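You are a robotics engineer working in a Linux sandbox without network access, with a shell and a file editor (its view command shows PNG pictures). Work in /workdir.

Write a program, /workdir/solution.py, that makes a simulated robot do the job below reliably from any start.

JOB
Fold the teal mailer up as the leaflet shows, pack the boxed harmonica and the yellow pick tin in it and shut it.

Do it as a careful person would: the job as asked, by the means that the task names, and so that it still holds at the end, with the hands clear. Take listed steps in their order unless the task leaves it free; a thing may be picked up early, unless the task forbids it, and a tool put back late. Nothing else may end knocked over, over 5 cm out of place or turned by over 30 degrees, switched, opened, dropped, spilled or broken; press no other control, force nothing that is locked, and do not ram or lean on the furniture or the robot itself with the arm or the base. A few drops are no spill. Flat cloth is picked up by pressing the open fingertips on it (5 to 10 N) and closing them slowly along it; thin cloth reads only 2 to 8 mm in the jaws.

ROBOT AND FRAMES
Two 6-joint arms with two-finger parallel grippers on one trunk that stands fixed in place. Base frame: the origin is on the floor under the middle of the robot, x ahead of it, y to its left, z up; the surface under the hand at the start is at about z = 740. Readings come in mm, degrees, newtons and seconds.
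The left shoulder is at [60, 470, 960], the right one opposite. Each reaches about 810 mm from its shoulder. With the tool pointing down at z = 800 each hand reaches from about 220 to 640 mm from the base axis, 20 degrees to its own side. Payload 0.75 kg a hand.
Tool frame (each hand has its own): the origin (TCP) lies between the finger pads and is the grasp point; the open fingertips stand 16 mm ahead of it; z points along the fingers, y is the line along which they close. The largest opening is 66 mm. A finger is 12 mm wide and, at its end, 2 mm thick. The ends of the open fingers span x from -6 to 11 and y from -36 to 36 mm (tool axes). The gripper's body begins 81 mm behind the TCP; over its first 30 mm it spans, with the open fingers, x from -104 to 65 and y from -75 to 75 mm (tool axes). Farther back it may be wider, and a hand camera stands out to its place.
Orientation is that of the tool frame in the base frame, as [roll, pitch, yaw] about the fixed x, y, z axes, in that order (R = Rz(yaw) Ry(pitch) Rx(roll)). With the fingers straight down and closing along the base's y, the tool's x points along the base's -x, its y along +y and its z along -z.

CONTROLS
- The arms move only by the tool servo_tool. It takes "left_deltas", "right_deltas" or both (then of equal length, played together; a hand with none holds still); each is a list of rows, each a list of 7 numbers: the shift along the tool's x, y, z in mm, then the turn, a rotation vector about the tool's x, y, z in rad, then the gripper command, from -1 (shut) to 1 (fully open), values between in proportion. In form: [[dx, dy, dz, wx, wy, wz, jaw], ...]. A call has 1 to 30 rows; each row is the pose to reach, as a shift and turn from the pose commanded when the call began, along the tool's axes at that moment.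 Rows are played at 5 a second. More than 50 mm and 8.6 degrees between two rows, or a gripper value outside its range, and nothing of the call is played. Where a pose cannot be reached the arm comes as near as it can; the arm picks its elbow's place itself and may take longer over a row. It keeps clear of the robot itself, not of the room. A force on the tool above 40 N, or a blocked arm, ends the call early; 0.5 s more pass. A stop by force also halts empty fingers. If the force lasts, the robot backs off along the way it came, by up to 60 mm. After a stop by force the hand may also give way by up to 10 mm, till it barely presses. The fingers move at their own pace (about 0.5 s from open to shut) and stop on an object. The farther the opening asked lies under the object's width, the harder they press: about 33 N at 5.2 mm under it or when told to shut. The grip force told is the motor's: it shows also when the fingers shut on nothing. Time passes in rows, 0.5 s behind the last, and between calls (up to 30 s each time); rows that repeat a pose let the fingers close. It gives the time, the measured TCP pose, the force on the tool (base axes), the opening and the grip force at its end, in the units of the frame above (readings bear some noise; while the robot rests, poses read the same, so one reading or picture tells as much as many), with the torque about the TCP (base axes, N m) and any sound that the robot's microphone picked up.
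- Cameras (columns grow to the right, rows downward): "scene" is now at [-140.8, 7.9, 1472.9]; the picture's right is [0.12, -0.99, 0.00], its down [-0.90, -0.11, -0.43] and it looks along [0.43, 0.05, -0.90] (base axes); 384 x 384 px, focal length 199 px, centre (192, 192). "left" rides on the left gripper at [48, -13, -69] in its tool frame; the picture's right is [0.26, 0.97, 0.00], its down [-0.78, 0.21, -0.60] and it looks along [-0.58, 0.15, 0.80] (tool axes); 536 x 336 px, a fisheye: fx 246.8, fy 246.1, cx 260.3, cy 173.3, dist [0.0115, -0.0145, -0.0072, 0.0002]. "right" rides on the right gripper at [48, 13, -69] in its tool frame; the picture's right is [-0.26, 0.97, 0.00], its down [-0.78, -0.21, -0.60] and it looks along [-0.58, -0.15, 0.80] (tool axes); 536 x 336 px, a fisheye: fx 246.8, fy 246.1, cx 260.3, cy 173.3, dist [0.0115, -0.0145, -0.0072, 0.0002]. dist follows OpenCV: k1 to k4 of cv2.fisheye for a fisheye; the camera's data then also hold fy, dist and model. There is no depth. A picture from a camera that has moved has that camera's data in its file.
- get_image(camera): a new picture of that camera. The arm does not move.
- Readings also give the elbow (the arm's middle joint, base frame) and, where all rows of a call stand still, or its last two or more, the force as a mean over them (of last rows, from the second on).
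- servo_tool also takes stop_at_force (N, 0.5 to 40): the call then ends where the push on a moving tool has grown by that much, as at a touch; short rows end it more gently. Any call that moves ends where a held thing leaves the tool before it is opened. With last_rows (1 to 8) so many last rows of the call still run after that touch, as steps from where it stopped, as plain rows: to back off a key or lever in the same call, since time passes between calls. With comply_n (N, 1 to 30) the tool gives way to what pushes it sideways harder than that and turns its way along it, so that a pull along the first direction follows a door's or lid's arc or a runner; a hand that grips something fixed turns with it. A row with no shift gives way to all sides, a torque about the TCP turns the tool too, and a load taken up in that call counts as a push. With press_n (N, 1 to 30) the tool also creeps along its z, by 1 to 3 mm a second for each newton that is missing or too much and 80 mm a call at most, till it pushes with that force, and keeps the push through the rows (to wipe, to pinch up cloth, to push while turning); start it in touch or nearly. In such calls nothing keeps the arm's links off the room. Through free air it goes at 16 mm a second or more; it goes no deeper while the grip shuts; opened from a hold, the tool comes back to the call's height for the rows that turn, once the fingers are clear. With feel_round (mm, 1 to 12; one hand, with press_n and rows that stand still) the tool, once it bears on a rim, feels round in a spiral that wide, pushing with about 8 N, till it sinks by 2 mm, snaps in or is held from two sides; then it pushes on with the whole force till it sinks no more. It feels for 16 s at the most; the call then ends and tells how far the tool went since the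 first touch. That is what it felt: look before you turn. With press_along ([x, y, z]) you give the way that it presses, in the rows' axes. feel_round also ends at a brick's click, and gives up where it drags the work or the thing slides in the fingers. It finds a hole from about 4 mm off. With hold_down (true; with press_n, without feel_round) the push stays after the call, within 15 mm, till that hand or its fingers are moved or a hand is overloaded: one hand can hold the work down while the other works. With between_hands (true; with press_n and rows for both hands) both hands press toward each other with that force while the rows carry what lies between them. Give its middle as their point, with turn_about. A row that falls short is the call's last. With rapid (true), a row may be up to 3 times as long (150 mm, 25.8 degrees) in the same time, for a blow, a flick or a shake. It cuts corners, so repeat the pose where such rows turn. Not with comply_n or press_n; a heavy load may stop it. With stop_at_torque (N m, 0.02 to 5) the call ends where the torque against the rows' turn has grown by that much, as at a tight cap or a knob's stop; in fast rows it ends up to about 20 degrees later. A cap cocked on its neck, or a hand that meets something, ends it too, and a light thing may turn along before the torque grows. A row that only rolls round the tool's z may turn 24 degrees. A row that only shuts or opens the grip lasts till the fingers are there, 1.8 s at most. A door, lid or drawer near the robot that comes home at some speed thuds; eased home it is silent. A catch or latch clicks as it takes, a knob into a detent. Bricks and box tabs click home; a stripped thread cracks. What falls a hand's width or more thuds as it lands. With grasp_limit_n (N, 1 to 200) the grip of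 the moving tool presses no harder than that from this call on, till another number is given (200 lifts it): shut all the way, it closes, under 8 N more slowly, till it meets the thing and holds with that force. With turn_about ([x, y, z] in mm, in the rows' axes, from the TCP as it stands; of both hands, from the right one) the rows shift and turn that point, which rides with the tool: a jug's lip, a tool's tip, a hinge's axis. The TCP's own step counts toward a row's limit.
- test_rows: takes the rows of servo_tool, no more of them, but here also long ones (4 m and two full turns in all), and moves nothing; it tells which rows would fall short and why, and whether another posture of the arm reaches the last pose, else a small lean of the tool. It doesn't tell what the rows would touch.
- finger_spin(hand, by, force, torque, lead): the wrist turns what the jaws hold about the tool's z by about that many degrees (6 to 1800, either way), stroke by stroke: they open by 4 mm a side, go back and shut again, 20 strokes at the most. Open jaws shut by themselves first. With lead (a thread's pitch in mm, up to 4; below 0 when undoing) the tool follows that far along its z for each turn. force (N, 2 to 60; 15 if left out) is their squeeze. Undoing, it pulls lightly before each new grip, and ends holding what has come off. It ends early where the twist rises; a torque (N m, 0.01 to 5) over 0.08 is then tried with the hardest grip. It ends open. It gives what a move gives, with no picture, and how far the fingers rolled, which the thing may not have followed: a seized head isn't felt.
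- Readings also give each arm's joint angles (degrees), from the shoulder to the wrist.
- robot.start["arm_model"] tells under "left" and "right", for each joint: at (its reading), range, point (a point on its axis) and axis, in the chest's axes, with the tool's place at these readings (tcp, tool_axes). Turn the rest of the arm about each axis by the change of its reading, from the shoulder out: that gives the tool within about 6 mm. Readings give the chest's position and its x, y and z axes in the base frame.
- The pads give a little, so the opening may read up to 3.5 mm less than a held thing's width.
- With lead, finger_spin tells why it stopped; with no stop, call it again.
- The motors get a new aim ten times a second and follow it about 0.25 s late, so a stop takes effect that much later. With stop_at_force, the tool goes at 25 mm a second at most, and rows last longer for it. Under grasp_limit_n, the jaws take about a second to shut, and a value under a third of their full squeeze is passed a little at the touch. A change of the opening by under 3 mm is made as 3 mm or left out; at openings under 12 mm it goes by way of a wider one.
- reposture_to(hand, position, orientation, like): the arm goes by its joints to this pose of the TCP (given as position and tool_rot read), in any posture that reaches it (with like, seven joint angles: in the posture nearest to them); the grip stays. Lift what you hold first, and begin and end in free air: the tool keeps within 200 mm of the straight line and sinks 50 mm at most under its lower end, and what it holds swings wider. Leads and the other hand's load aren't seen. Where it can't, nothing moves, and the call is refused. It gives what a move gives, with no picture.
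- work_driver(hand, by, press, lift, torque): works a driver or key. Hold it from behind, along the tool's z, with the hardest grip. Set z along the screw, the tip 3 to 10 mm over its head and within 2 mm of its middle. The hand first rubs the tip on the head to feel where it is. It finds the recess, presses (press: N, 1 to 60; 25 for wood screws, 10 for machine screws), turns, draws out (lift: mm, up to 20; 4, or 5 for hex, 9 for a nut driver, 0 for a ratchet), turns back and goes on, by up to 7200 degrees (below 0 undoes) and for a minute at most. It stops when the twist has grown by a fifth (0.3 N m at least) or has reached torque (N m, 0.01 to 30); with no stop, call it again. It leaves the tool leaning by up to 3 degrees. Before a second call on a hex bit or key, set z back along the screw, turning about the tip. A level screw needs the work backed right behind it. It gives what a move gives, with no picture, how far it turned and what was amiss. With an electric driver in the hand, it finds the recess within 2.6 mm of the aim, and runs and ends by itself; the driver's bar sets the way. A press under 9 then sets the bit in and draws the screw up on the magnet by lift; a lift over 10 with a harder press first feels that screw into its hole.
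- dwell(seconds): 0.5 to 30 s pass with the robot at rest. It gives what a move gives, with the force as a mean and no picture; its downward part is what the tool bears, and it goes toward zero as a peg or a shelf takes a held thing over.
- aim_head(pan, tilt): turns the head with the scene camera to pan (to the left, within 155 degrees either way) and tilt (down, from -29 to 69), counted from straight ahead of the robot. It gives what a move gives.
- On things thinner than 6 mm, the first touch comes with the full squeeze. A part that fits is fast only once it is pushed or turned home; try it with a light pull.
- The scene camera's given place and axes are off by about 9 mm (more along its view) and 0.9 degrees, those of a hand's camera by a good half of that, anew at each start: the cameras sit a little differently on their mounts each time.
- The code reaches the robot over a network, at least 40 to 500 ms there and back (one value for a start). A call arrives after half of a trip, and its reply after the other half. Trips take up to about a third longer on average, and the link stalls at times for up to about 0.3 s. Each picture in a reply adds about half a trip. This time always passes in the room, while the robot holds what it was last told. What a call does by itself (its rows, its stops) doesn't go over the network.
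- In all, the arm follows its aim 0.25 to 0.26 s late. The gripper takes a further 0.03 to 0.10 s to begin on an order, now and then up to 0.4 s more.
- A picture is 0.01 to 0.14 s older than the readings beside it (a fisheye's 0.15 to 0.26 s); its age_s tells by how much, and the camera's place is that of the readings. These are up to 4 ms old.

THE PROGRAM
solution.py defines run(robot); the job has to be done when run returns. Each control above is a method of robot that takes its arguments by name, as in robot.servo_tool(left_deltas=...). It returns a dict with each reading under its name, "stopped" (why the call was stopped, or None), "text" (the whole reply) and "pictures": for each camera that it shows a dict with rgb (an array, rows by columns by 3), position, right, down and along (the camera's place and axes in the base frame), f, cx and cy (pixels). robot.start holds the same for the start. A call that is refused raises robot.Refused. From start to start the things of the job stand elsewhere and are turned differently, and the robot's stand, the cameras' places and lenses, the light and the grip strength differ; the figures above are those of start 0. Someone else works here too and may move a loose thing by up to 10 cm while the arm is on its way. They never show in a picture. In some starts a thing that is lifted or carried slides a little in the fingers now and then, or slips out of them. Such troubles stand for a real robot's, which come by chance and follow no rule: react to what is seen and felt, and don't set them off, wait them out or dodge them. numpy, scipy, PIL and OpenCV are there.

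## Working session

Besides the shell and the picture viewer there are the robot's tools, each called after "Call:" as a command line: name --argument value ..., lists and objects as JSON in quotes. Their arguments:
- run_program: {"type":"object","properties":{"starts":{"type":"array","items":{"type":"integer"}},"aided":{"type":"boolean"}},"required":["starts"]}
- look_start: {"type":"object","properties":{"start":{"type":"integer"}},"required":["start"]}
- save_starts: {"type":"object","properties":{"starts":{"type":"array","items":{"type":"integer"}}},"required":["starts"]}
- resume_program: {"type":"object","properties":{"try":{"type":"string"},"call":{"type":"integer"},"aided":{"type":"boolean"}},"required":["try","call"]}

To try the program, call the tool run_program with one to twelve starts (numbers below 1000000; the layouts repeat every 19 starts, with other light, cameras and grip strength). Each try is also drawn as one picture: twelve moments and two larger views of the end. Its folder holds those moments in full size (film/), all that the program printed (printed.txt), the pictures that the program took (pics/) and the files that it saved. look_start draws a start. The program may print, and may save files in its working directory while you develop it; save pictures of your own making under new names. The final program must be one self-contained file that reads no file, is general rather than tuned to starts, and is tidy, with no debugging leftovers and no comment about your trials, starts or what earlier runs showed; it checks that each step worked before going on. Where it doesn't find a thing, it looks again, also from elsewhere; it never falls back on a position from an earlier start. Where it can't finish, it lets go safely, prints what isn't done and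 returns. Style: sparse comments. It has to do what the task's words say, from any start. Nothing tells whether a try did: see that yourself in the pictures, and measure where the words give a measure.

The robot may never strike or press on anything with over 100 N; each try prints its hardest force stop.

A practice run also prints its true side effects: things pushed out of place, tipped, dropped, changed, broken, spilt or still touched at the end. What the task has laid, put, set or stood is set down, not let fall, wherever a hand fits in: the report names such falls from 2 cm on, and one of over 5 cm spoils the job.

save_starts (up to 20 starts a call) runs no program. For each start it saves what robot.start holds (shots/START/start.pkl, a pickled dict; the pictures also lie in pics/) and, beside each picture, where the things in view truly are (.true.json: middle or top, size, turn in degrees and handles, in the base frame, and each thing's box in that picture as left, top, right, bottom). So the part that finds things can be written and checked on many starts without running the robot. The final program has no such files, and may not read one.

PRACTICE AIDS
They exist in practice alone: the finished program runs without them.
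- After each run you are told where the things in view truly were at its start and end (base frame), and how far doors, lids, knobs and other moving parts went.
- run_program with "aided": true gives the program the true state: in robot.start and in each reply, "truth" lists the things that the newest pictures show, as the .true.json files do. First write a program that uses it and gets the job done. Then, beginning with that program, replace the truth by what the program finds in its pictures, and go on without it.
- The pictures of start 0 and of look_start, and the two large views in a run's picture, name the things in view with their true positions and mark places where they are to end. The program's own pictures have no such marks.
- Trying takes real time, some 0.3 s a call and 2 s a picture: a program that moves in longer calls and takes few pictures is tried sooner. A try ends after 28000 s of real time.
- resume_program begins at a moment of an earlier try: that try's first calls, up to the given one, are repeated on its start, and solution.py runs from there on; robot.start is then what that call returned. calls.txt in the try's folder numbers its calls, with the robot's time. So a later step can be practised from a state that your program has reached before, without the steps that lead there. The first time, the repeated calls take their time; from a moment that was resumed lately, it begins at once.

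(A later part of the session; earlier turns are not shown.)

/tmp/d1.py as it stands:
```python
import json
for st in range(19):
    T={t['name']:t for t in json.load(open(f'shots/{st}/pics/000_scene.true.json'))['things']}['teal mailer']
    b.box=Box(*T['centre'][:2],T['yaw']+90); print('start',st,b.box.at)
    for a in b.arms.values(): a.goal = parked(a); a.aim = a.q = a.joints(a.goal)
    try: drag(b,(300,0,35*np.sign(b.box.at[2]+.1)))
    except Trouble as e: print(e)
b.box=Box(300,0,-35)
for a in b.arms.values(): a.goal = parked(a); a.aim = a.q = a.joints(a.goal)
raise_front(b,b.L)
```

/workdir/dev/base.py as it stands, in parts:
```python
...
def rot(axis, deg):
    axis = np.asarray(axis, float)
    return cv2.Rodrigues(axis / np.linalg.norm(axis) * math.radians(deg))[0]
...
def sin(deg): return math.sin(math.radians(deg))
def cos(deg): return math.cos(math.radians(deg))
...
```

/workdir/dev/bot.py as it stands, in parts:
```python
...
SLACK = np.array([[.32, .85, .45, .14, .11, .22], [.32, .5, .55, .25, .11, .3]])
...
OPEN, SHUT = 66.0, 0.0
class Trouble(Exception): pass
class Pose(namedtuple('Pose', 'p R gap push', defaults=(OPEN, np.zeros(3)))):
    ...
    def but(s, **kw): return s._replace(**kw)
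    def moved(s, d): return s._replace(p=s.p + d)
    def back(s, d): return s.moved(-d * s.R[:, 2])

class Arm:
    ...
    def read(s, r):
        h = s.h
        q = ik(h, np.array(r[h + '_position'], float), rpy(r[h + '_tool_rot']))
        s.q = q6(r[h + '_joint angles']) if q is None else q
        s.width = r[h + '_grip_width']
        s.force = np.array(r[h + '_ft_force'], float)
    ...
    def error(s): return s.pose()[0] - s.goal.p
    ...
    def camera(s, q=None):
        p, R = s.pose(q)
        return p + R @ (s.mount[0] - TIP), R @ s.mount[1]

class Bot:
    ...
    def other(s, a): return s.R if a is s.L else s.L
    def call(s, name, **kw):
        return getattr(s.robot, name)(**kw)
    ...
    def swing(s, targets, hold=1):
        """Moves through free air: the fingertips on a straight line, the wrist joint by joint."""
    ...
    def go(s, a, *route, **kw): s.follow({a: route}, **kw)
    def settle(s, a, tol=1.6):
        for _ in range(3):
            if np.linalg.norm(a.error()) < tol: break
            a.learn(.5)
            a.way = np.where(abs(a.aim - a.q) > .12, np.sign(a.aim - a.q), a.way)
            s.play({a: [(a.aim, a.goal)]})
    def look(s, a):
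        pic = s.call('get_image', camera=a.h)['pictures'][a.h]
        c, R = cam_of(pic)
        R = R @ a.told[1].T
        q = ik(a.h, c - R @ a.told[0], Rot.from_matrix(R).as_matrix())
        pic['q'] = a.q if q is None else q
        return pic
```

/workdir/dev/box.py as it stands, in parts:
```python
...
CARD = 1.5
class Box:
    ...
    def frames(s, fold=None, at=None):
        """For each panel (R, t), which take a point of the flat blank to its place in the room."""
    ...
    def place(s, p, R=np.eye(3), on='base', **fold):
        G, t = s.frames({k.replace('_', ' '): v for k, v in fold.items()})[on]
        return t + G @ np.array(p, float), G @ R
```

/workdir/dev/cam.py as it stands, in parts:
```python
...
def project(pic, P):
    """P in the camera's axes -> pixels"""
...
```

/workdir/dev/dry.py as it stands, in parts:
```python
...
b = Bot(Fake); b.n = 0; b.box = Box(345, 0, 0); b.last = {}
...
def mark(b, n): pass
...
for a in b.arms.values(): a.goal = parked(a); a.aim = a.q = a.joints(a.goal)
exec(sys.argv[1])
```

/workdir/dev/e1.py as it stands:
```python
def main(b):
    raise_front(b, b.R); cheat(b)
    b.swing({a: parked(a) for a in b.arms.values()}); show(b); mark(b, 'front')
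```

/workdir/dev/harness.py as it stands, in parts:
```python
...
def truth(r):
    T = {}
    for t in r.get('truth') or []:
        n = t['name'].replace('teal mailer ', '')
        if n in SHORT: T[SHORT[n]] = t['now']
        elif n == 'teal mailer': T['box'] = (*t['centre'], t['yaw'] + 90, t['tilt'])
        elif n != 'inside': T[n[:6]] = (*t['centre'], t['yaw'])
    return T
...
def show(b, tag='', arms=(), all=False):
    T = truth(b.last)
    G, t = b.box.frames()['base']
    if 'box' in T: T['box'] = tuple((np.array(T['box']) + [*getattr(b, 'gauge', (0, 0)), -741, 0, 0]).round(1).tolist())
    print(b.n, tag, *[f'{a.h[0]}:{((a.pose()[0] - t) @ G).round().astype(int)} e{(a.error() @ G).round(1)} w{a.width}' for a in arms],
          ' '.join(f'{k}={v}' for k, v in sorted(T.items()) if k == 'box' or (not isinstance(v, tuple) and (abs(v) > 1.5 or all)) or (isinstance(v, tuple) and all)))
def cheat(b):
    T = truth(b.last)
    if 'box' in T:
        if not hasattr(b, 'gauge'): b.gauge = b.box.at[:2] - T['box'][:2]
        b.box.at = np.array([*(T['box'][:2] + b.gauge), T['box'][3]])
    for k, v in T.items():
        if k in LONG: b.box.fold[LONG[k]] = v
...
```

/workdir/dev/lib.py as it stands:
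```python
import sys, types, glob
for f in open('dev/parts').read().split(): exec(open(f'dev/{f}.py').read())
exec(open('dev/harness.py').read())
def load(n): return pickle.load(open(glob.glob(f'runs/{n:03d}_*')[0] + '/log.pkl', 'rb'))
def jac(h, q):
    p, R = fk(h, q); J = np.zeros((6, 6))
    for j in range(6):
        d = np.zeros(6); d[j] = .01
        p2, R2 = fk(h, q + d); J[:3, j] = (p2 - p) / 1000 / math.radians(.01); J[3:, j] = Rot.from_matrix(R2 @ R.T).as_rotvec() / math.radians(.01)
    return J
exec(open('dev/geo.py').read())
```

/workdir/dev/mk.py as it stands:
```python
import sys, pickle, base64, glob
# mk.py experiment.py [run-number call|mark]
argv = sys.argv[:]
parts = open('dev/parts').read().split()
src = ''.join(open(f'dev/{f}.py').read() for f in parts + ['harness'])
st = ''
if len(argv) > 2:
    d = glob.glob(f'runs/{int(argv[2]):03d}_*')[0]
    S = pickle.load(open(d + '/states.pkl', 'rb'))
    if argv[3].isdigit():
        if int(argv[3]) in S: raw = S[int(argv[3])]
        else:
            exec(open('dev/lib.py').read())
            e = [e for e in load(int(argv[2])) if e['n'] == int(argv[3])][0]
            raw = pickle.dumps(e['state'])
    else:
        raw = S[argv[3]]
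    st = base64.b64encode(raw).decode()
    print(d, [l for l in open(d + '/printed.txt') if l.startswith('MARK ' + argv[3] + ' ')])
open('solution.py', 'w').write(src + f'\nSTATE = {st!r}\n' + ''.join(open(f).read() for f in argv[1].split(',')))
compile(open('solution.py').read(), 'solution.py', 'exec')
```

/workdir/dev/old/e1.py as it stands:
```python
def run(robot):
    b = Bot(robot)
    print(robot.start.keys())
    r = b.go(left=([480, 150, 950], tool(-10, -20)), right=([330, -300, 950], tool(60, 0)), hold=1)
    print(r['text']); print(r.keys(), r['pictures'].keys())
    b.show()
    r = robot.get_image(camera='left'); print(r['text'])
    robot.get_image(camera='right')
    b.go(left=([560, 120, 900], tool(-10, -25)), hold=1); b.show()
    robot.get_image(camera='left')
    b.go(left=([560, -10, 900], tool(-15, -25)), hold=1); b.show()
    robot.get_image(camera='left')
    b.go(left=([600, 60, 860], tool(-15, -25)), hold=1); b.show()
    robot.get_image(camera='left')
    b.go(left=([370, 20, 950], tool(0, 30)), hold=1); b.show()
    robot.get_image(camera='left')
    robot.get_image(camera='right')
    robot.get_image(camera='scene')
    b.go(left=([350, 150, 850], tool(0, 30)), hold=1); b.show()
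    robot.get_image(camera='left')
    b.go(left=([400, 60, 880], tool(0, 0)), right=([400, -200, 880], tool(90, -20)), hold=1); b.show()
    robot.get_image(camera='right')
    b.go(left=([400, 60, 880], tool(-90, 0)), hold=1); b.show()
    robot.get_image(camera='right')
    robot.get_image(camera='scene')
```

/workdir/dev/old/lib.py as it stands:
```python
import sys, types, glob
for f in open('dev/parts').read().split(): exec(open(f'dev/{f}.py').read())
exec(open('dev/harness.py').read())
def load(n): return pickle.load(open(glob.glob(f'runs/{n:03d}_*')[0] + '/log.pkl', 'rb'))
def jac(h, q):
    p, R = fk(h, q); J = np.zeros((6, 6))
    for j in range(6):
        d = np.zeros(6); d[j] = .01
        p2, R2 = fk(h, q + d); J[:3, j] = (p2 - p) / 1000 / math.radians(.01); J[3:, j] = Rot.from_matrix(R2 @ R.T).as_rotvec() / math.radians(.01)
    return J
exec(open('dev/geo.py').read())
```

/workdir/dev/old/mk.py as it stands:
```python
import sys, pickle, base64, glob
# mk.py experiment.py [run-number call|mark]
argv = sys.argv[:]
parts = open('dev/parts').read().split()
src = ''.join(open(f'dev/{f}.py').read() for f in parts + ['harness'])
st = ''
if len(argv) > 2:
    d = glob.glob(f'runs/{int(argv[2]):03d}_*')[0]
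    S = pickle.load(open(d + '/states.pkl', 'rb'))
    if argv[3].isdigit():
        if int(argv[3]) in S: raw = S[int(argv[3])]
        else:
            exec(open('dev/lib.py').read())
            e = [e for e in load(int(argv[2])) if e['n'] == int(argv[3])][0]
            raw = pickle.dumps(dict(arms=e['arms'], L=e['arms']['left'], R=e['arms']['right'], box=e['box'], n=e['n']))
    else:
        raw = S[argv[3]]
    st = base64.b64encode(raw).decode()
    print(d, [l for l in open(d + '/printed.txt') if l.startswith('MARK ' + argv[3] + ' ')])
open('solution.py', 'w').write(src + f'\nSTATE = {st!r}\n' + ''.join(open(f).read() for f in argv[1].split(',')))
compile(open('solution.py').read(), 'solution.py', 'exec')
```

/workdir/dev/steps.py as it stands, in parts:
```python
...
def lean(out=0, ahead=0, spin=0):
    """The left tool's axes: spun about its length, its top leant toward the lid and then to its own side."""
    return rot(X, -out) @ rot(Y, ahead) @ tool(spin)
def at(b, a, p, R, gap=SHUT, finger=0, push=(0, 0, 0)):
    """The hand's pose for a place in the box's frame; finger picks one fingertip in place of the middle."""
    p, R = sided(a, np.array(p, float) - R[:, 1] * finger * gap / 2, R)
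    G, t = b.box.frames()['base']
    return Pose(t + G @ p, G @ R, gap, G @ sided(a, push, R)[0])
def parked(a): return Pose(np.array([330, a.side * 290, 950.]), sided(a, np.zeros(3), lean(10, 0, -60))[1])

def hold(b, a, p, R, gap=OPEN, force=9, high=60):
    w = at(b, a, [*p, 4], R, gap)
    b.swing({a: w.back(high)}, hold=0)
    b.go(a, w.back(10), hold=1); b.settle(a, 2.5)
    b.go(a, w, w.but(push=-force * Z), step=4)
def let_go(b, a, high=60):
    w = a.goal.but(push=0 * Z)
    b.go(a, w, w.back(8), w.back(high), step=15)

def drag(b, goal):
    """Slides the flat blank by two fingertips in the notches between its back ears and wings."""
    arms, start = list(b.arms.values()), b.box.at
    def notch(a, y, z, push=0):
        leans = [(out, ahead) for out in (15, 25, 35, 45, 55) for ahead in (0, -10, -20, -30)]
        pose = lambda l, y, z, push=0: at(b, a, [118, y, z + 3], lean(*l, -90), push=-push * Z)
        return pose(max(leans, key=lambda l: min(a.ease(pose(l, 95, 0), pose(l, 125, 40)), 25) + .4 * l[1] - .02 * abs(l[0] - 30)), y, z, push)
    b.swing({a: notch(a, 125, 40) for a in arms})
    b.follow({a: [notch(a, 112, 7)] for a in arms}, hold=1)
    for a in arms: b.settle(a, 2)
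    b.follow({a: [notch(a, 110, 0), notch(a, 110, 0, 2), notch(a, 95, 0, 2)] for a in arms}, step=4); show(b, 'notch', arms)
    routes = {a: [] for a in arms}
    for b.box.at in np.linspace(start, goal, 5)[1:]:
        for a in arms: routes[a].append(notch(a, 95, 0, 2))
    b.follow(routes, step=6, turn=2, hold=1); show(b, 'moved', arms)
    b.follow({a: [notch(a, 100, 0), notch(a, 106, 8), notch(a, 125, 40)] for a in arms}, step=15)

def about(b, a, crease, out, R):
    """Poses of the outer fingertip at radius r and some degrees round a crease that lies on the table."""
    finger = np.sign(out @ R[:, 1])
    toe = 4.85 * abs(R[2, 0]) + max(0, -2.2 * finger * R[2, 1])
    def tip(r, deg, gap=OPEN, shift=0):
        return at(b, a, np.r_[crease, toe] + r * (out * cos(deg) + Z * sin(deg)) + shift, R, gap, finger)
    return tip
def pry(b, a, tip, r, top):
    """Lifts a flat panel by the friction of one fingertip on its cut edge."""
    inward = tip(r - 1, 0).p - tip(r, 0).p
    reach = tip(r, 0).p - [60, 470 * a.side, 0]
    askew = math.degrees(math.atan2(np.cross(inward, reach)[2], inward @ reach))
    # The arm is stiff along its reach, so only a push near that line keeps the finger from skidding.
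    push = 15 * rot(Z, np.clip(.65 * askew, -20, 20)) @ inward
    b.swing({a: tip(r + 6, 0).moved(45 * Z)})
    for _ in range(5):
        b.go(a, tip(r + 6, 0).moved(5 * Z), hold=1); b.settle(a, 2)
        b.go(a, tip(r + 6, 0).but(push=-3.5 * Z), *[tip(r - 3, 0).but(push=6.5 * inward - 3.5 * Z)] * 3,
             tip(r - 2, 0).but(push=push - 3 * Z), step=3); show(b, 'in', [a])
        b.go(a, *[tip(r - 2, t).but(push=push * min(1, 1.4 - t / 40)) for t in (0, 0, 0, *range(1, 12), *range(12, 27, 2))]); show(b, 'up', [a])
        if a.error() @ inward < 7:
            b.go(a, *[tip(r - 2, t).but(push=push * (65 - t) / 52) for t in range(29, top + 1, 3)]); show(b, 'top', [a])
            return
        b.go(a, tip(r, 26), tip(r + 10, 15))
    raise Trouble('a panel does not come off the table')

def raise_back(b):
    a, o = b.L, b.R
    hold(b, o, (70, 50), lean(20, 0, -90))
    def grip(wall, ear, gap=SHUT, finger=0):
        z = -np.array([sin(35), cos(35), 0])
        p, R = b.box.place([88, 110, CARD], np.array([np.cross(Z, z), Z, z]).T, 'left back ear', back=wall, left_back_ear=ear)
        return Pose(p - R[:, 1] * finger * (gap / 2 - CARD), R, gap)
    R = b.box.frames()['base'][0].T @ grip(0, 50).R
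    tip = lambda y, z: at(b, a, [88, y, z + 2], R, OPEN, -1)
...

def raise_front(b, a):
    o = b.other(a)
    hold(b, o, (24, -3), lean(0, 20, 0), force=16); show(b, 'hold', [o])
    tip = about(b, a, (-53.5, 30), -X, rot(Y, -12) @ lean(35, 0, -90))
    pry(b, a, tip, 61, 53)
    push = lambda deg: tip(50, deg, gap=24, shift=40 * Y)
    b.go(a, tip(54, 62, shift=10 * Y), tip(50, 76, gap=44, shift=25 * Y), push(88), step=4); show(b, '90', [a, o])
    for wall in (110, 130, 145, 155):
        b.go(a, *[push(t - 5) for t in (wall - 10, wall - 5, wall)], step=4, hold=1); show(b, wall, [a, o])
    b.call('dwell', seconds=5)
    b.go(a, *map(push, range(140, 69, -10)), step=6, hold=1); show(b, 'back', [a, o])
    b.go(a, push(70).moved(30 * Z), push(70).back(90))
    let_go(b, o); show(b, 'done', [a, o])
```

Call:
resume_program --try "023_start4" --call 41 --aided true

```text
start 4: the program ran to its end; ended at 156 s after 22 calls; force stops 0; side effects: none; picture: runs/032_start4/film.png
truly, at the start (base frame, mm): teal mailer middle [334.0, 8.0, 741.0], turned -81.0 degrees; boxed harmonica middle [427.0, 414.0, 750.0], turned -150.0 degrees; teal mailer inside top [338.0, 9.0, 743.0], turned -81.0 degrees; yellow pick tin middle [335.0, -280.0, 748.0], turned -90.0 degrees; teal mailer right front ear middle [269.0, -111.0, 741.0], turned to -0.0 degrees (shut 90.0, open 0.0); teal mailer left inner wall middle [306.0, 192.0, 741.0], turned to 0.0 degrees (shut 90.0, open 0.0); teal mailer left wall top middle [311.0, 160.0, 741.0], turned to 0.0 degrees (shut 90.0, open 0.0); teal mailer front wall middle [252.0, -4.0, 741.0], turned to 0.0 degrees (shut 90.0, open 0.0); teal mailer right outer wall middle [352.0, -109.0, 741.0], turned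 to -0.0 degrees (shut 90.0, open 0.0); teal mailer left back ear middle [399.0, 128.0, 741.0], turned to 0.0 degrees (shut 90.0, open 0.0); teal mailer left outer wall middle [316.0, 126.0, 741.0], turned to -0.0 degrees (shut 90.0, open 0.0); teal mailer right wall top middle [358.0, -143.0, 741.0], turned to 0.0 degrees (shut 90.0, open 0.0); teal mailer right inner wall middle [363.0, -176.0, 741.0], turned to 0.0 degrees (shut 90.0, open 0.0); teal mailer left lid wing middle [484.0, 132.0, 741.0], turned to 0.0 degrees (shut 90.0, open 0.0); teal mailer right back ear middle [432.0, -86.0, 741.0], turned to 0.0 degrees (shut 90.0, open 0.0); teal mailer left front ear middle [236.0, 103.0, 741.0], turned to -0.0 degrees (shut 90.0, open 0.0)
truly, at the end (base frame, mm): teal mailer middle [313.0, -11.0, 742.0], turned -57.0 degrees; boxed harmonica middle [427.0, 414.0, 750.0], turned -150.0 degrees; teal mailer inside top [317.0, -9.0, 743.0], turned -57.0 degrees; yellow pick tin middle [335.0, -280.0, 748.0], turned -90.0 degrees; teal mailer left lid wing middle [400.0, 163.0, 742.0], turned to 0.0 degrees (shut 90.0, open 0.0); teal mailer right front ear middle [303.0, -147.0, 747.0], turned to 0.0 degrees (shut 90.0, open 0.0); teal mailer right inner wall middle [414.0, -168.0, 742.0], turned to -0.0 degrees (shut 90.0, open 0.0); teal mailer left back ear middle [324.0, 125.0, 742.0], turned to 0.1 degrees (shut 90.0, open 0.0); teal mailer right wall top middle [396.0, -140.0, 742.0], turned to -0.0 degrees (shut 90.0, open 0.0); teal mailer left inner wall middle [213.0, 146.0, 742.0], turned to -0.0 degrees (shut 90.0, open 0.0); teal mailer right outer wall middle [378.0, -111.0, 742.0], turned to 0.0 degrees (shut 90.0, open 0.0); teal mailer left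 wall top middle [231.0, 118.0, 742.0], turned to -0.0 degrees (shut 90.0, open 0.0); teal mailer left outer wall middle [249.0, 89.0, 742.0], turned to 0.3 degrees (shut 90.0, open 0.0); teal mailer lid middle [453.0, 79.0, 742.0], turned to -0.0 degrees (shut 90.0, open 0.0); orange t-shirt middle [556.0, -435.0, 776.0], its own corners (two of the hem, then the upper outer ends) [[560.0, -514.0, 745.0], [552.0, -442.0, 745.0], [654.0, -386.0, 745.0], [479.0, -490.0, 745.0]], the middle of its top edge [579.0, -351.0, 749.0], 20% lying open; teal mailer front wall middle [244.0, -56.0, 747.0], turned to 10.3 degrees (shut 90.0, open 0.0)
truly, parts that move: teal mailer right front ear turns from 90 (shut) to 0 (open) degrees: -0 at the start, -0 to -0 on the way, 0 at the end; teal mailer left inner wall turns from 90 (shut) to 0 (open) degrees: 0 at the start, 0 to 0 on the way, -0 at the end; teal mailer left wall top turns from 90 (shut) to 0 (open) degrees: 0 at the start, 0 to 0 on the way, -0 at the end; teal mailer front wall turns from 90 (shut) to 0 (open) degrees: 0 at the start, 0 to 29.2 on the way, 10.3 at the end; teal mailer right outer wall turns from 90 (shut) to 0 (open) degrees: -0 at the start, -0 to -0 on the way, 0 at the end; teal mailer left back ear turns from 90 (shut) to 0 (open) degrees: 0 at the start, 0 to 0.1 on the way, 0.1 at the end; teal mailer left outer wall turns from 90 (shut) to 0 (open) degrees: -0 at the start, -0 to 0.3 on the way, 0.3 at the end; teal mailer right wall top turns from 90 (shut) to 0 (open) degrees: 0 at the start, 0 to 0 on the way, -0 at the end
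44 hold l:[27 -4  5] e[ 2.5 -0.5  1.2] w65.8 box=(311.8, -9.3, 0.0, 33.0, 0.0)
47 in r:[-77 -29  12] e[3.  1.3 1.7] w66.1 box=(313.8, -6.3, 0.0, 33.0, 0.0)
48 up r:[-60 -29  47] e[13.8  1.4 10.9] w66.1 F=3.5 box=(313.8, -6.3, 0.0, 33.0, 0.0)
51 in r:[-76 -33  11] e[ 4.2 -2.5  1.4] w66.1 F=3.8 box=(313.8, -6.3, 0.0, 33.0, 0.0)
52 up r:[-69 -32  37] e[ 5.4 -2.   1.5] w66.1 F=29.2 box=(314.8, -6.3, 1.0, 33.0, 0.0)
53 top r:[-53 -30  60] e[3.4 0.1 3.1] w66.1 F=10.3 box=(314.8, -6.3, 0.0, 33.0, 0.0)
54 90 r:[-45 -69  55] e[-1.8  1.  -0.4] w24.1 l:[30 -3  5] e[ 6.3 -0.4  1.3] w65.5 F=10.3 box=(314.8, -6.3, 0.0, 33.0, 0.0)
55 110 r:[-30 -69  54] e[-1.3  1.4 -0.2] w24.1 l:[30 -3  5] e[ 6.3 -0.4  1.3] w65.5 F=10.3 box=(314.8, -6.3, 0.0, 33.0, 0.0)
56 130 r:[-13 -69  46] e[-0.3  1.3 -0.4] w24.1 l:[30 -3  5] e[ 6.3 -0.4  1.3] w65.5 F=10.3 box=(314.8, -6.3, 0.0, 33.0, 0.0)
57 145 r:[ -4 -68  38] e[-0.2  1.6  0.4] w24.1 l:[30 -3  5] e[ 6.3 -0.4  1.3] w65.5 F=10.3 box=(314.8, -6.3, 0.0, 33.0, 0.0)
58 155 r:[  2 -69  30] e[ 0.3  0.9 -0.2] w24.1 l:[30 -3  5] e[ 6.3 -0.4  1.3] w65.5 F=10.3 box=(314.8, -6.3, 0.0, 33.0, 0.0)
60 back r:[-59 -71  53] e[ 0.1 -1.1 -0.1] w24.1 l:[30 -4  5] e[ 6.3 -0.5  1.3] w65.5 F=10.3 box=(314.8, -6.3, 0.0, 33.0, 0.0)
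62 done r:[ -75 -122  123] e[-1.3 -0.5 -1.3] w24.1 l:[43 -2 59] e[-1.1  0.7 -1.8] w65.8 F=10.3 box=(313.8, -6.3, 1.0, 33.0, 0.0)
Traceback (most recent call last):
  File "solution.py", line 573, in run
    try: main(b)
         ~~~~^^^
  File "solution.py", line 582, in main
    b.swing({a: parked(a) for a in b.arms.values()}); show(b); mark(b, 'front')
                                                      ~~~~^^^
  File "solution.py", line 543, in show
    T = truth(b.last)
  File "solution.py", line 527, in truth
    elif n != 'inside': T[n[:6]] = (*t['centre'], t['yaw'])
                                                  ~^^^^^^^
KeyError: 'yaw'
```

```bash
cd /workdir; sed -i "s/elif n != 'inside': T/elif n[:6] in ('boxed ', 'yellow'): T/" dev/harness.py; cat > dev/e2.py <<'E'
def main(b):
    a, o = b.R, b.L
    hold(b, o, (24, -3), lean(0, 20, 0), force=16); show(b, 'hold', [o])
    r = 61; tip = about(b, a, (-53.5, 30), -X, rot(Y, -12) @ lean(35, 0, -90))
    inward = tip(r - 1, 0).p - tip(r, 0).p; push = 15 * rot(Z, 20) @ inward
    b.swing({a: tip(r + 6, 0).moved(45 * Z)})
    def note(tag):
        e = (a.error() @ b.box.frames()['base'][0]).round(1); T = truth(b.last); b.look(a)
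        print(b.n, tag, e, T['F'], truth(b.last)['F'], T['box'], (a.force @ b.box.frames()['base'][0]).round(), (o.error() @ b.box.frames()['base'][0]).round(1))
    b.go(a, tip(r + 6, 0).moved(5 * Z), hold=1); b.settle(a, 2)
    b.go(a, tip(r + 6, 0).but(push=-3.5 * Z), *[tip(r - 3, 0).but(push=6.5 * inward - 3.5 * Z)] * 3, step=3); note('touch')
    b.go(a, tip(r - 2, 0).but(push=push - 3 * Z), step=3); note('in')
    for t in range(0, 37, 4):
        b.go(a, *[tip(r - 2, max(0, u)).but(push=push) for u in range(t - 3, t + 1)]); note(t)
E
python3 dev/mk.py dev/e2.py 23 dragged
```

```text
runs/023_start4 ['MARK dragged 41\n']
```

Call:
resume_program --try "023_start4" --call 41 --aided true

```text
start 4: the program ran to its end; ended at 128 s after 29 calls; force stops 0; side effects: fan box is still touched; picture: runs/033_start4/film.png
truly, at the start (base frame, mm): teal mailer middle [334.0, 8.0, 741.0], turned -81.0 degrees; boxed harmonica middle [427.0, 414.0, 750.0], turned -150.0 degrees; teal mailer inside top [338.0, 9.0, 743.0], turned -81.0 degrees; yellow pick tin middle [335.0, -280.0, 748.0], turned -90.0 degrees; teal mailer right front ear middle [269.0, -111.0, 741.0], turned to -0.0 degrees (shut 90.0, open 0.0); teal mailer left inner wall middle [306.0, 192.0, 741.0], turned to 0.0 degrees (shut 90.0, open 0.0); teal mailer left wall top middle [311.0, 160.0, 741.0], turned to 0.0 degrees (shut 90.0, open 0.0); teal mailer front wall middle [252.0, -4.0, 741.0], turned to 0.0 degrees (shut 90.0, open 0.0); teal mailer right outer wall middle [352.0, -109.0, 741.0], turned to -0.0 degrees (shut 90.0, open 0.0); teal mailer left back ear middle [399.0, 128.0, 741.0], turned to 0.0 degrees (shut 90.0, open 0.0); teal mailer left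 outer wall middle [316.0, 126.0, 741.0], turned to -0.0 degrees (shut 90.0, open 0.0); teal mailer right wall top middle [358.0, -143.0, 741.0], turned to 0.0 degrees (shut 90.0, open 0.0); teal mailer right inner wall middle [363.0, -176.0, 741.0], turned to 0.0 degrees (shut 90.0, open 0.0); teal mailer left lid wing middle [484.0, 132.0, 741.0], turned to 0.0 degrees (shut 90.0, open 0.0); teal mailer right back ear middle [432.0, -86.0, 741.0], turned to 0.0 degrees (shut 90.0, open 0.0); teal mailer left front ear middle [236.0, 103.0, 741.0], turned to -0.0 degrees (shut 90.0, open 0.0)
truly, at the end (base frame, mm): teal mailer middle [313.0, -11.0, 741.0], turned -57.0 degrees; boxed harmonica middle [427.0, 414.0, 750.0], turned -150.0 degrees; teal mailer inside top [317.0, -9.0, 743.0], turned -57.0 degrees; yellow pick tin middle [335.0, -280.0, 748.0], turned -90.0 degrees; teal mailer back wall middle [384.0, 35.0, 742.0], turned to 0.0 degrees (shut 90.0, open 0.0); teal mailer front wall middle [243.0, -57.0, 743.0], turned to 2.0 degrees (shut 90.0, open 0.0); teal mailer right front ear middle [303.0, -147.0, 743.0], turned to 0.0 degrees (shut 90.0, open 0.0); teal mailer right back ear middle [442.0, -57.0, 742.0], turned to 0.0 degrees (shut 90.0, open 0.0); teal mailer right outer wall middle [378.0, -111.0, 742.0], turned to 0.0 degrees (shut 90.0, open 0.0); teal mailer left back ear middle [323.0, 125.0, 742.0], turned to 0.1 degrees (shut 90.0, open 0.0); teal mailer left outer wall middle [248.0, 89.0, 742.0], turned to 0.1 degrees (shut 90.0, open 0.0); teal mailer lid middle [453.0, 80.0, 742.0], turned to -0.0 degrees (shut 90.0, open 0.0); teal mailer left wall top middle [230.0, 117.0, 742.0], turned to 0.0 degrees (shut 90.0, open 0.0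); teal mailer left front ear middle [185.0, 35.0, 743.0], turned to 0.0 degrees (shut 90.0, open 0.0); teal mailer right lid wing middle [507.0, -3.0, 742.0], turned to 0.0 degrees (shut 90.0, open 0.0); teal mailer left lid wing middle [399.0, 163.0, 742.0], turned to 0.0 degrees (shut 90.0, open 0.0)
truly, parts that move: teal mailer right front ear turns from 90 (shut) to 0 (open) degrees: -0 at the start, -0 to -0 on the way, 0 at the end; teal mailer left inner wall turns from 90 (shut) to 0 (open) degrees: 0 at the start, 0 to 0 on the way, 0 at the end; teal mailer left wall top turns from 90 (shut) to 0 (open) degrees: 0 at the start, 0 to 0 on the way, 0 at the end; teal mailer front wall turns from 90 (shut) to 0 (open) degrees: 0 at the start, 0 to 15.1 on the way, 2 at the end; teal mailer right outer wall turns from 90 (shut) to 0 (open) degrees: -0 at the start, -0 to -0 on the way, 0 at the end; teal mailer left back ear turns from 90 (shut) to 0 (open) degrees: 0 at the start, 0 to 0.1 on the way, 0.1 at the end; teal mailer left outer wall turns from 90 (shut) to 0 (open) degrees: -0 at the start, -0 to 0.1 on the way, 0.1 at the end; teal mailer right wall top turns from 90 (shut) to 0 (open) degrees: 0 at the start, 0 to 0 on the way, -0 at the end
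44 hold l:[26 -4  5] e[ 2.5 -1.   1.2] w65.8 box=(311.8, -8.3, 0.0, 33.0, 0.0)
48 touch [-1.  -0.3  0.5] 0.0 -0.0 (311.0, -13.0, 741.0, 33.0, 0) [-13.  -1.  10.] [ 2.6 -1.   1.2]
50 in [2.6 0.2 1.2] 0.3 0.4 (313.0, -12.0, 741.0, 33.0, 0) [-13.  -5.  -4.] [ 4.6 -0.9  1.2]
52 0 [2.9 0.3 1.7] 0.8 0.8 (313.0, -12.0, 741.0, 33.0, 0) [-11.  -4.  -9.] [ 5.  -0.8  1.2]
54 4 [3.1 0.5 1.1] 3.9 4.0 (313.0, -11.0, 741.0, 33.0, 0) [ -0.  -1. -10.] [ 5.2 -0.6  1.3]
56 8 [3.1 0.4 1.9] 8.5 8.7 (313.0, -11.0, 741.0, 33.0, 0) [ -1.  -1. -10.] [ 5.2 -0.6  1.3]
58 12 [3.2 0.4 0.6] 11.1 11.2 (313.0, -11.0, 741.0, 33.0, 0) [-7. -2. -9.] [ 5.7 -0.5  1.3]
60 16 [2.8 0.3 0.7] 14.9 15.1 (313.0, -11.0, 741.0, 33.0, 0) [-10.  -3. -10.] [ 5.8 -0.5  1.3]
62 20 [18.5 -3.4 13.1] 2.0 2.0 (313.0, -11.0, 741.0, 33.0, 0) [-2. -0. -6.] [ 5.8 -0.5  1.4]
64 24 [19.7 -3.2 13.4] 2.0 2.0 (313.0, -11.0, 741.0, 33.0, 0) [-1. -0. -7.] [ 5.8 -0.5  1.4]
66 28 [19.1 -2.8 13.3] 2.0 2.0 (313.0, -11.0, 741.0, 33.0, 0) [-2.  0. -7.] [ 5.8 -0.5  1.4]
68 32 [19.4 -2.3 13. ] 2.0 2.0 (313.0, -11.0, 741.0, 33.0, 0) [-2.  0. -6.] [ 5.8 -0.5  1.4]
70 36 [18.5 -1.6 13.4] 2.0 2.0 (313.0, -11.0, 741.0, 33.0, 0) [-2.  1. -6.] [ 5.7 -0.5  1.4]
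```

```bash
cd /workdir; python3 - <<'E'
import cv2,glob,numpy as np
fs=sorted(glob.glob('runs/033_start4/pics/*right.png'))[-12:]
ims=[cv2.resize(cv2.imread(f)[::-1,::-1][180:255,155:230],None,fx=3.5,fy=3.5,interpolation=cv2.INTER_CUBIC) for f in fs]
cv2.imwrite('v/m.png',np.vstack([np.hstack(ims[k:k+4]) for k in (0,4,8)]))
E
```

```text
(no output)
```

View /workdir/v/m.png

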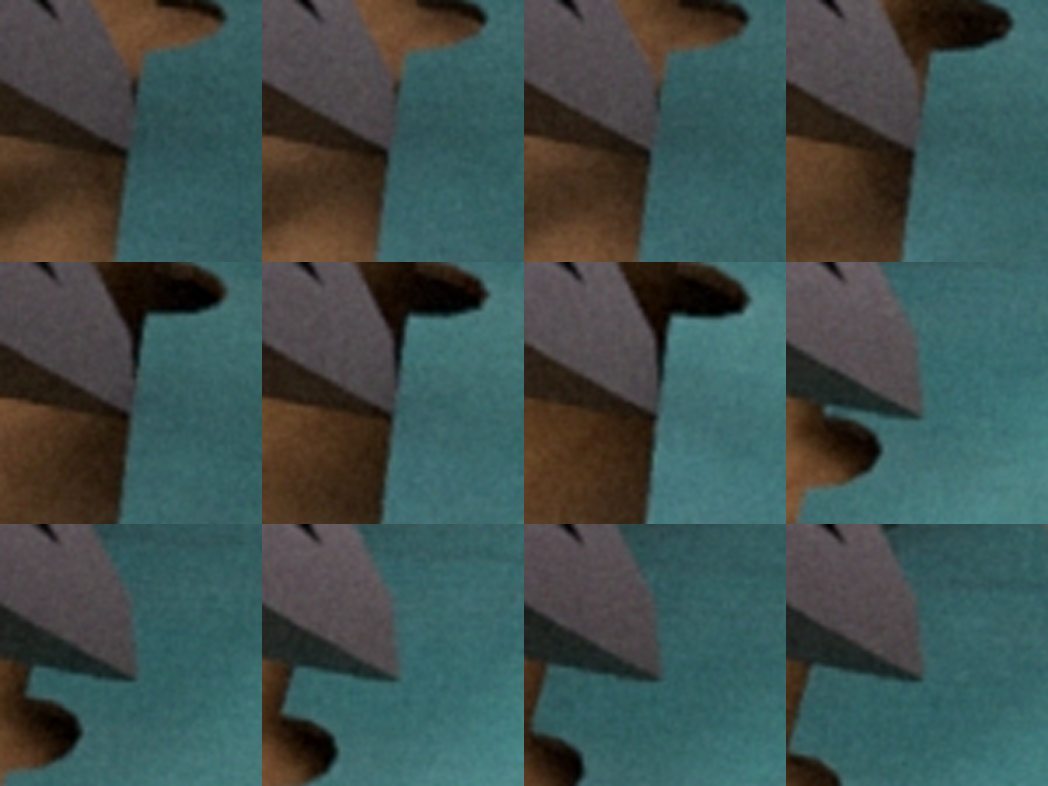

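```bash
cd /workdir; python3 - <<'E'
s=open('dev/steps.py').read()
old=s[s.index('def pry('):s.index('def raise_back(')]
new='''def pry(b, a, tip, r):
    """Bends a flat panel off the table by the friction of a fingertip on its cut edge; each go leaves it a little higher."""
    holder = b.other(a)
    inward = tip(r - 1, 0).p - tip(r, 0).p
    reach = tip(r, 0).p - [60, 470 * a.side, 0]
    askew = math.degrees(math.atan2(np.cross(inward, reach)[2], inward @ reach))
    # The arm is stiff along its reach, and only a push near that line keeps the finger from skidding.
    push = 14 * rot(Z, np.clip(.65 * askew, -20, 20)) @ inward
    b.swing({a: tip(r + 6, 0).moved(45 * Z)})
    for _ in range(8):
        held = holder.error()
        b.go(a, tip(r + 7, 0).moved(5 * Z), hold=1); b.settle(a, 2)
        b.go(a, tip(r + 6, 0).but(push=-3.5 * Z), *[tip(r - 3, 0).but(push=6.5 * inward - 3.5 * Z)] * 3,
             tip(r - 2, 0).but(push=push - 3 * Z), step=3); show(b, 'in', [a])
        lift = lambda degrees: [tip(r - 2, t).but(push=push) for t in degrees]
        b.go(a, *lift((0, 0, 0, *range(1, 9), *range(10, 29, 2)))); show(b, 'up', [a])
        b.box.at[:2] += (holder.error() - held)[:2]
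        if a.error() @ inward < 9:
            b.go(a, *lift(range(30, 43, 3)), tip(r, 42), tip(r + 14, 30)); show(b, 'top', [a])
            return
        b.go(a, tip(r, 28), tip(r + 12, 18))
    raise Trouble('a panel does not come off the table')
def scoop(tip, r, **kw):
    """Fingertip poses that take a pried panel from its slant up to 60 degrees."""
    return [tip(r + 5, 2, **kw), *[tip(k * r, t, **kw) for k, t in ((.95, 2), (.83, 9), (.75, 23), (.72, 40), (.73, 54))]]

'''
s=s.replace(old,new)
s=s.replace('''    pry(b, a, tip, 61, 53)
''','''    pry(b, a, tip, 61)
    b.go(a, *scoop(tip, 61), step=3); show(b, 'scoop', [a])
''').replace("tip(54, 62, shift=10 * Y), tip(50, 76, gap=44, shift=25 * Y)","tip(47, 65, shift=10 * Y), tip(49, 76, gap=44, shift=25 * Y)")
open('dev/steps.py','w').write(s)
E
python3 dev/mk.py dev/e1.py 23 dragged
```

```text
runs/023_start4 ['MARK dragged 41\n']
```

Call:
resume_program --try "023_start4" --call 41 --aided true

```text
start 4: the program ran to its end; ended at 176 s after 28 calls; force stops 0; side effects: none; picture: runs/034_start4/film.png
truly, at the start (base frame, mm): teal mailer middle [334.0, 8.0, 741.0], turned -81.0 degrees; boxed harmonica middle [427.0, 414.0, 750.0], turned -150.0 degrees; teal mailer inside top [338.0, 9.0, 743.0], turned -81.0 degrees; yellow pick tin middle [335.0, -280.0, 748.0], turned -90.0 degrees; teal mailer right front ear middle [269.0, -111.0, 741.0], turned to -0.0 degrees (shut 90.0, open 0.0); teal mailer left inner wall middle [306.0, 192.0, 741.0], turned to 0.0 degrees (shut 90.0, open 0.0); teal mailer left wall top middle [311.0, 160.0, 741.0], turned to 0.0 degrees (shut 90.0, open 0.0); teal mailer front wall middle [252.0, -4.0, 741.0], turned to 0.0 degrees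 (shut 90.0, open 0.0); teal mailer right outer wall middle [352.0, -109.0, 741.0], turned to -0.0 degrees (shut 90.0, open 0.0); teal mailer left back ear middle [399.0, 128.0, 741.0], turned to 0.0 degrees (shut 90.0, open 0.0); teal mailer left outer wall middle [316.0, 126.0, 741.0], turned to -0.0 degrees (shut 90.0, open 0.0); teal mailer right wall top middle [358.0, -143.0, 741.0], turned to 0.0 degrees (shut 90.0, open 0.0); teal mailer right inner wall middle [363.0, -176.0, 741.0], turned to 0.0 degrees (shut 90.0, open 0.0); teal mailer left lid wing middle [484.0, 132.0, 741.0], turned to 0.0 degrees (shut 90.0, open 0.0); teal mailer right back ear middle [432.0, -86.0, 741.0], turned to 0.0 degrees (shut 90.0, open 0.0); teal mailer left front ear middle [236.0, 103.0, 741.0], turned to -0.0 degrees (shut 90.0, open 0.0)
truly, at the end (base frame, mm): teal mailer middle [318.0, -8.0, 741.0], turned -57.0 degrees; boxed harmonica middle [427.0, 414.0, 750.0], turned -150.0 degrees; teal mailer inside top [321.0, -6.0, 743.0], turned -57.0 degrees; yellow pick tin middle [335.0, -280.0, 748.0], turned -90.0 degrees; teal mailer right front ear middle [327.0, -131.0, 770.0], turned to -8.4 degrees (shut 90.0, open 0.0); teal mailer left lid wing middle [403.0, 166.0, 742.0], turned to 0.0 degrees (shut 90.0, open 0.0); teal mailer right inner wall middle [420.0, -164.0, 742.0], turned to 0.0 degrees (shut 90.0, open 0.0); teal mailer left back ear middle [328.0, 128.0, 742.0], turned to 0.1 degrees (shut 90.0, open 0.0); teal mailer right wall top middle [401.0, -136.0, 742.0], turned to 0.0 degrees (shut 90.0, open 0.0); teal mailer left inner wall middle [216.0, 148.0, 742.0], turned to -0.0 degrees (shut 90.0, open 0.0); teal mailer right outer wall middle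 [383.0, -108.0, 742.0], turned to 0.0 degrees (shut 90.0, open 0.0); teal mailer left wall top middle [234.0, 120.0, 742.0], turned to -0.0 degrees (shut 90.0, open 0.0); teal mailer left outer wall middle [253.0, 92.0, 742.0], turned to 0.1 degrees (shut 90.0, open 0.0); teal mailer front wall middle [271.0, -39.0, 772.0], turned to 84.6 degrees (shut 90.0, open 0.0); teal mailer lid middle [457.0, 83.0, 742.0], turned to -0.0 degrees (shut 90.0, open 0.0); orange t-shirt middle [556.0, -435.0, 776.0], its own corners (two of the hem, then the upper outer ends) [[560.0, -514.0, 745.0], [552.0, -442.0, 745.0], [654.0, -386.0, 745.0], [479.0, -490.0, 745.0]], the middle of its top edge [579.0, -351.0, 749.0], 20% lying open
truly, parts that move: teal mailer right front ear turns from 90 (shut) to 0 (open) degrees: -0 at the start, -21.2 to -0 on the way, -8.4 at the end; teal mailer left inner wall turns from 90 (shut) to 0 (open) degrees: 0 at the start, 0 to 0 on the way, -0 at the end; teal mailer left wall top turns from 90 (shut) to 0 (open) degrees: 0 at the start, 0 to 0 on the way, -0 at the end; teal mailer front wall turns from 90 (shut) to 0 (open) degrees: 0 at the start, 0 to 144 on the way, 84.6 at the end; teal mailer right outer wall turns from 90 (shut) to 0 (open) degrees: -0 at the start, -0 to 0.1 on the way, 0 at the end; teal mailer left back ear turns from 90 (shut) to 0 (open) degrees: 0 at the start, 0 to 0.1 on the way, 0.1 at the end; teal mailer left outer wall turns from 90 (shut) to 0 (open) degrees: -0 at the start, -0 to 0.2 on the way, 0.1 at the end; teal mailer right wall top turns from 90 (shut) to 0 (open) degrees: 0 at the start, 0 to 0 on the way, 0 at the end
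44 hold l:[26 -3  5] e[ 2.4 -0.4  1.3] w65.8 box=(311.8, -8.3, 0.0, 33.0, 0.0)
47 in r:[-78 -29  12] e[2.6 1.1 1.6] w66.1 box=(312.8, -7.3, 0.0, 33.0, 0.0)
48 up r:[-55 -32  50] e[18.5 -2.5 12.3] w66.1 box=(313.8, -6.3, 0.0, 33.0, 0.0)
51 in r:[-78 -30  12] e[ 2.4 -0.3  1.6] w66.1 box=(314.8, -5.3, 0.0, 33.0, 0.0)
52 up r:[-56 -32  50] e[17.8 -2.4 11.9] w66.1 F=2.1 box=(314.8, -5.3, 0.0, 33.0, 0.0)
55 in r:[-78 -31  12] e[ 2.6 -0.7  1.6] w66.1 F=2.8 box=(316.8, -3.3, 0.0, 33.0, 0.0)
56 up r:[-69 -30  41] e[ 4.  -0.4  3.1] w66.1 F=31.8 box=(316.8, -3.3, 0.0, 33.0, 0.0)
57 top r:[-86 -32  46] e[ 0.6 -2.3 -1.1] w66.1 F=31.1 Lfe=6.7 box=(318.8, -2.3, 0.0, 33.0, 0.0)
59 scoop r:[-57 -27  41] e[-9.1  2.5 -4.8] w66.1 F=48.1 box=(318.8, -2.3, 0.0, 33.0, 0.0)
60 90 r:[-50 -62  52] e[-6.4  8.3 -3.7] w24.9 l:[29 -4  5] e[11.5 -0.7  1.1] w65.5 F=77.3 box=(318.8, -2.3, 0.0, 33.0, 0.0)
61 110 r:[-34 -63  53] e[-5.6  7.  -0.5] w24.9 l:[29 -4  5] e[11.5 -0.7  1.1] w65.5 F=96.1 box=(318.8, -2.3, 0.0, 33.0, 0.0)
62 130 r:[-17 -63  48] e[-3.8  6.8  1.4] w24.6 l:[29 -4  5] e[11.5 -0.7  1.1] w65.5 F=119.5 box=(318.8, -2.3, 0.0, 33.0, 0.0)
63 145 r:[ -7 -63  41] e[-3.1  6.5  2.8] w24.6 l:[29 -4  5] e[11.5 -0.7  1.1] w65.5 F=135.3 Lfe=-1.7 box=(318.8, -2.3, 0.0, 33.0, 0.0)
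64 155 r:[ -2 -63  36] e[-3.6  6.7  5.7] w25.2 l:[29 -4  5] e[11.6 -0.8  1.1] w65.5 F=142.7 Lfe=-16.3 Rfe=-16.3 box=(318.8, -2.3, 0.0, 33.0, 0.0)
66 back r:[-59 -71  52] e[-0.1 -1.1 -0.6] w24.4 l:[28 -4  5] e[11.4 -0.8  1.1] w65.5 F=84.6 Lfe=-8.4 Rfe=-8.4 box=(318.8, -2.3, 0.0, 33.0, 0.0)
68 done r:[ -76 -123  126] e[-1.4 -1.4  1.4] w24.4 l:[37 -3 58] e[-0.3 -0.1 -2.3] w65.8 F=84.6 Lfe=-8.4 Rfe=-8.4 box=(318.8, -3.3, 0.0, 33.0, 0.0)
69  F=84.6 Rfe=-8.4 box=(318.8, -3.3, 0.0, 33.0, 0.0)
MARK front 69
```

```bash
cd /workdir; python3 - <<'E'
exec(open('dev/lib.py').read())
L=load(33); e=[e for e in L if e['name']=='get_image'][0]
a=e['state']['arms']['right']; pic=e['r']['pictures']['right']; c,R=a.camera()
im=cv2.resize(pic['rgb'][...,::-1],None,fx=2,fy=2,interpolation=cv2.INTER_CUBIC)
for z,col in ((743,(0,255,0)),(760,(0,255,255)),(780,(0,128,255)),(800,(0,0,255)),(833,(255,0,255))):
    P=np.array([[165,y,z] for y in range(-150,600,12)],float)
    for u in project(pic,(P-c)@R): cv2.circle(im,tuple((2*u+.5).astype(int).tolist()),1,col,-1)
cv2.imwrite('v/m.png',im[::-1,::-1][:450,:800])
E
```

```text
(no output)
```

View /workdir/v/m.png

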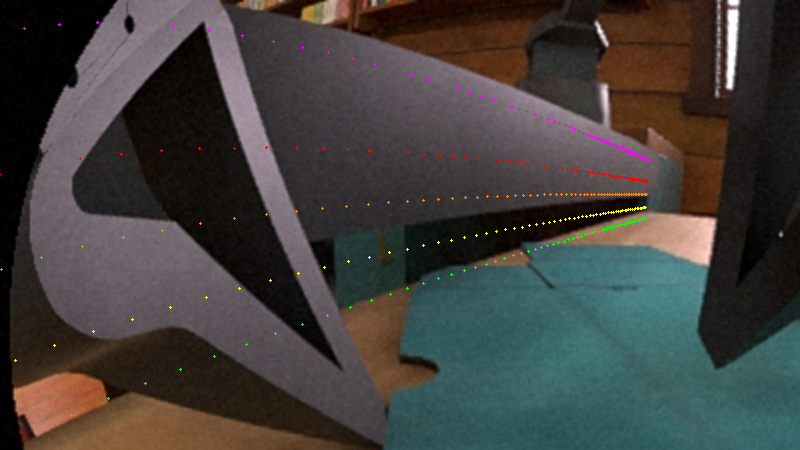

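```bash
cd /workdir; python3 - <<'E'
s=open('dev/steps.py').read()
old=s[s.index('def raise_back('):s.index('def raise_front(')]
new='''def raise_back(b, a):
    o = b.other(a)
    hold(b, o, (70, 50), lean(20, 0, -90), force=16)
    z = -np.array([sin(35), cos(35), 0])
    flat = np.array([np.cross(Z, z), Z, z]).T
    def grip(wall, ear, gap=SHUT, finger=0, down=0):
        p, R = b.box.place([88, 110, CARD], flat, 'left back ear', back=wall, left_back_ear=ear)
        G, t = b.box.frames()['base']
        return at(b, a, (p - t) @ G + G.T @ R[:, 1] * finger * CARD, G.T @ R, gap, finger, -down * Z)
    tip = about(b, a, (86, 84.8), Y, rot(X, 50) @ flat)
    pry(b, a, tip, 49)
    b.go(a, tip(56, 1), tip(41, 1), tip(37, 12), tip(35, 30), grip(0, 50, OPEN, -1), step=3); show(b, 'lift', [a])
    b.go(a, grip(0, 50, 8, -1), step=4); show(b, 'closing', [a])
    b.go(a, grip(0, 50), hold=3); show(b, 'grip', [a])
    let_go(b, o); b.swing({o: parked(o)})
    mark(b, 'gripped')
    path = lambda wall, down=0: grip(wall, np.interp(wall, [0, 45, 90, 120, 155], [50, 35, 0, -20, -35]), down=down)
    start, route = b.box.at.copy(), []
    for wall in range(10, 91, 10):
        b.box.at = start + (np.array([385, 0, 0]) - start) * np.clip((wall - 20) / 70, 0, 1)
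        route.append(path(wall))
    b.go(a, *route[:3], step=8, turn=3); show(b, '30', [a])
    b.go(a, *route[3:6], step=8, turn=3); show(b, '60', [a])
    b.go(a, *route[6:], step=8, turn=3); show(b, '90', [a])
    for wall in (105, 120, 135, 150):
        b.go(a, path(wall, 5), turn=3, hold=1); show(b, wall, [a])
    b.call('dwell', seconds=5)
    b.go(a, *map(path, range(140, 89, -10)), turn=3, hold=1); show(b, 'back', [a])
    b.go(a, grip(90, 10), hold=1)
    b.go(a, grip(90, 10, 30), hold=2); show(b, 'open', [a])
    b.go(a, grip(90, 10, 30).back(60)); show(b, 'away', [a])

'''
s=s.replace(old,new)
s=s.replace("notch(a, 110, 0, 2), notch(a, 95, 0, 2)","notch(a, 110, 0, 1.2), notch(a, 88, 0, 1.2)").replace("routes[a].append(notch(a, 95, 0, 2))","routes[a].append(notch(a, 90, 0, 1.2))")
open('dev/steps.py','w').write(s)
s=open('dev/dry.py').read()
s=s.replace("exec(sys.argv[1])","Arm.error = lambda s: np.zeros(3)\nexec(sys.argv[1])")
open('dev/dry.py','w').write(s)
E
sed -i 's/drag(b,(300,0,35\*np.sign(b.box.at\[2\]+.1)))/drag(b,(330,-20*np.sign(b.box.at[2]+.1),47*np.sign(b.box.at[2]+.1)))/; s/Box(300,0,-35)/Box(330,20,-47)/' /tmp/d1.py
python3 dev/dry.py "$(cat /tmp/d1.py)
b.swing({a: parked(a) for a in b.arms.values()}); b.box.fold['front']=88
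raise_back(b,b.R)" | grep -v -- '--' | grep -B1 -v '^start'
```

```text
start 18 [321.  45.  32.]
103 pry l 10 {'l:f+/ocam': 13}
104 raise_front l 33 {'l:f+/ocam': 7}
105 raise_front l 12 {'l:f+/ocam': 8}
108 raise_front l 7 {'l:f+/of+': 14}
109 raise_front l 6 {'l:f+/of+': 9, 'l:f+/orail': 14}
110 raise_front l 17 {'l:f+/of+': 11, 'l:f+/orail': 16}
```

```bash
cd /workdir; cat > dev/e1.py <<'E'
def park(b): b.swing({a: parked(a) for a in b.arms.values()})
def main(b):
    for x in b.arms.values(): x.slack = SLACK.copy()
    park(b)
    s = 1 if b.box.at[2] > 0 else -1
    drag(b, (330, -20 * s, 47 * s)); cheat(b)
    park(b); mark(b, 'dragged')
    raise_front(b, b.R if s > 0 else b.L); cheat(b); park(b); mark(b, 'front')
    raise_back(b, b.L if s > 0 else b.R); cheat(b); park(b); mark(b, 'back')
E
python3 dev/mk.py dev/e1.py 19 cal
```

```text
runs/019_start4 ['MARK cal 30\n']
```

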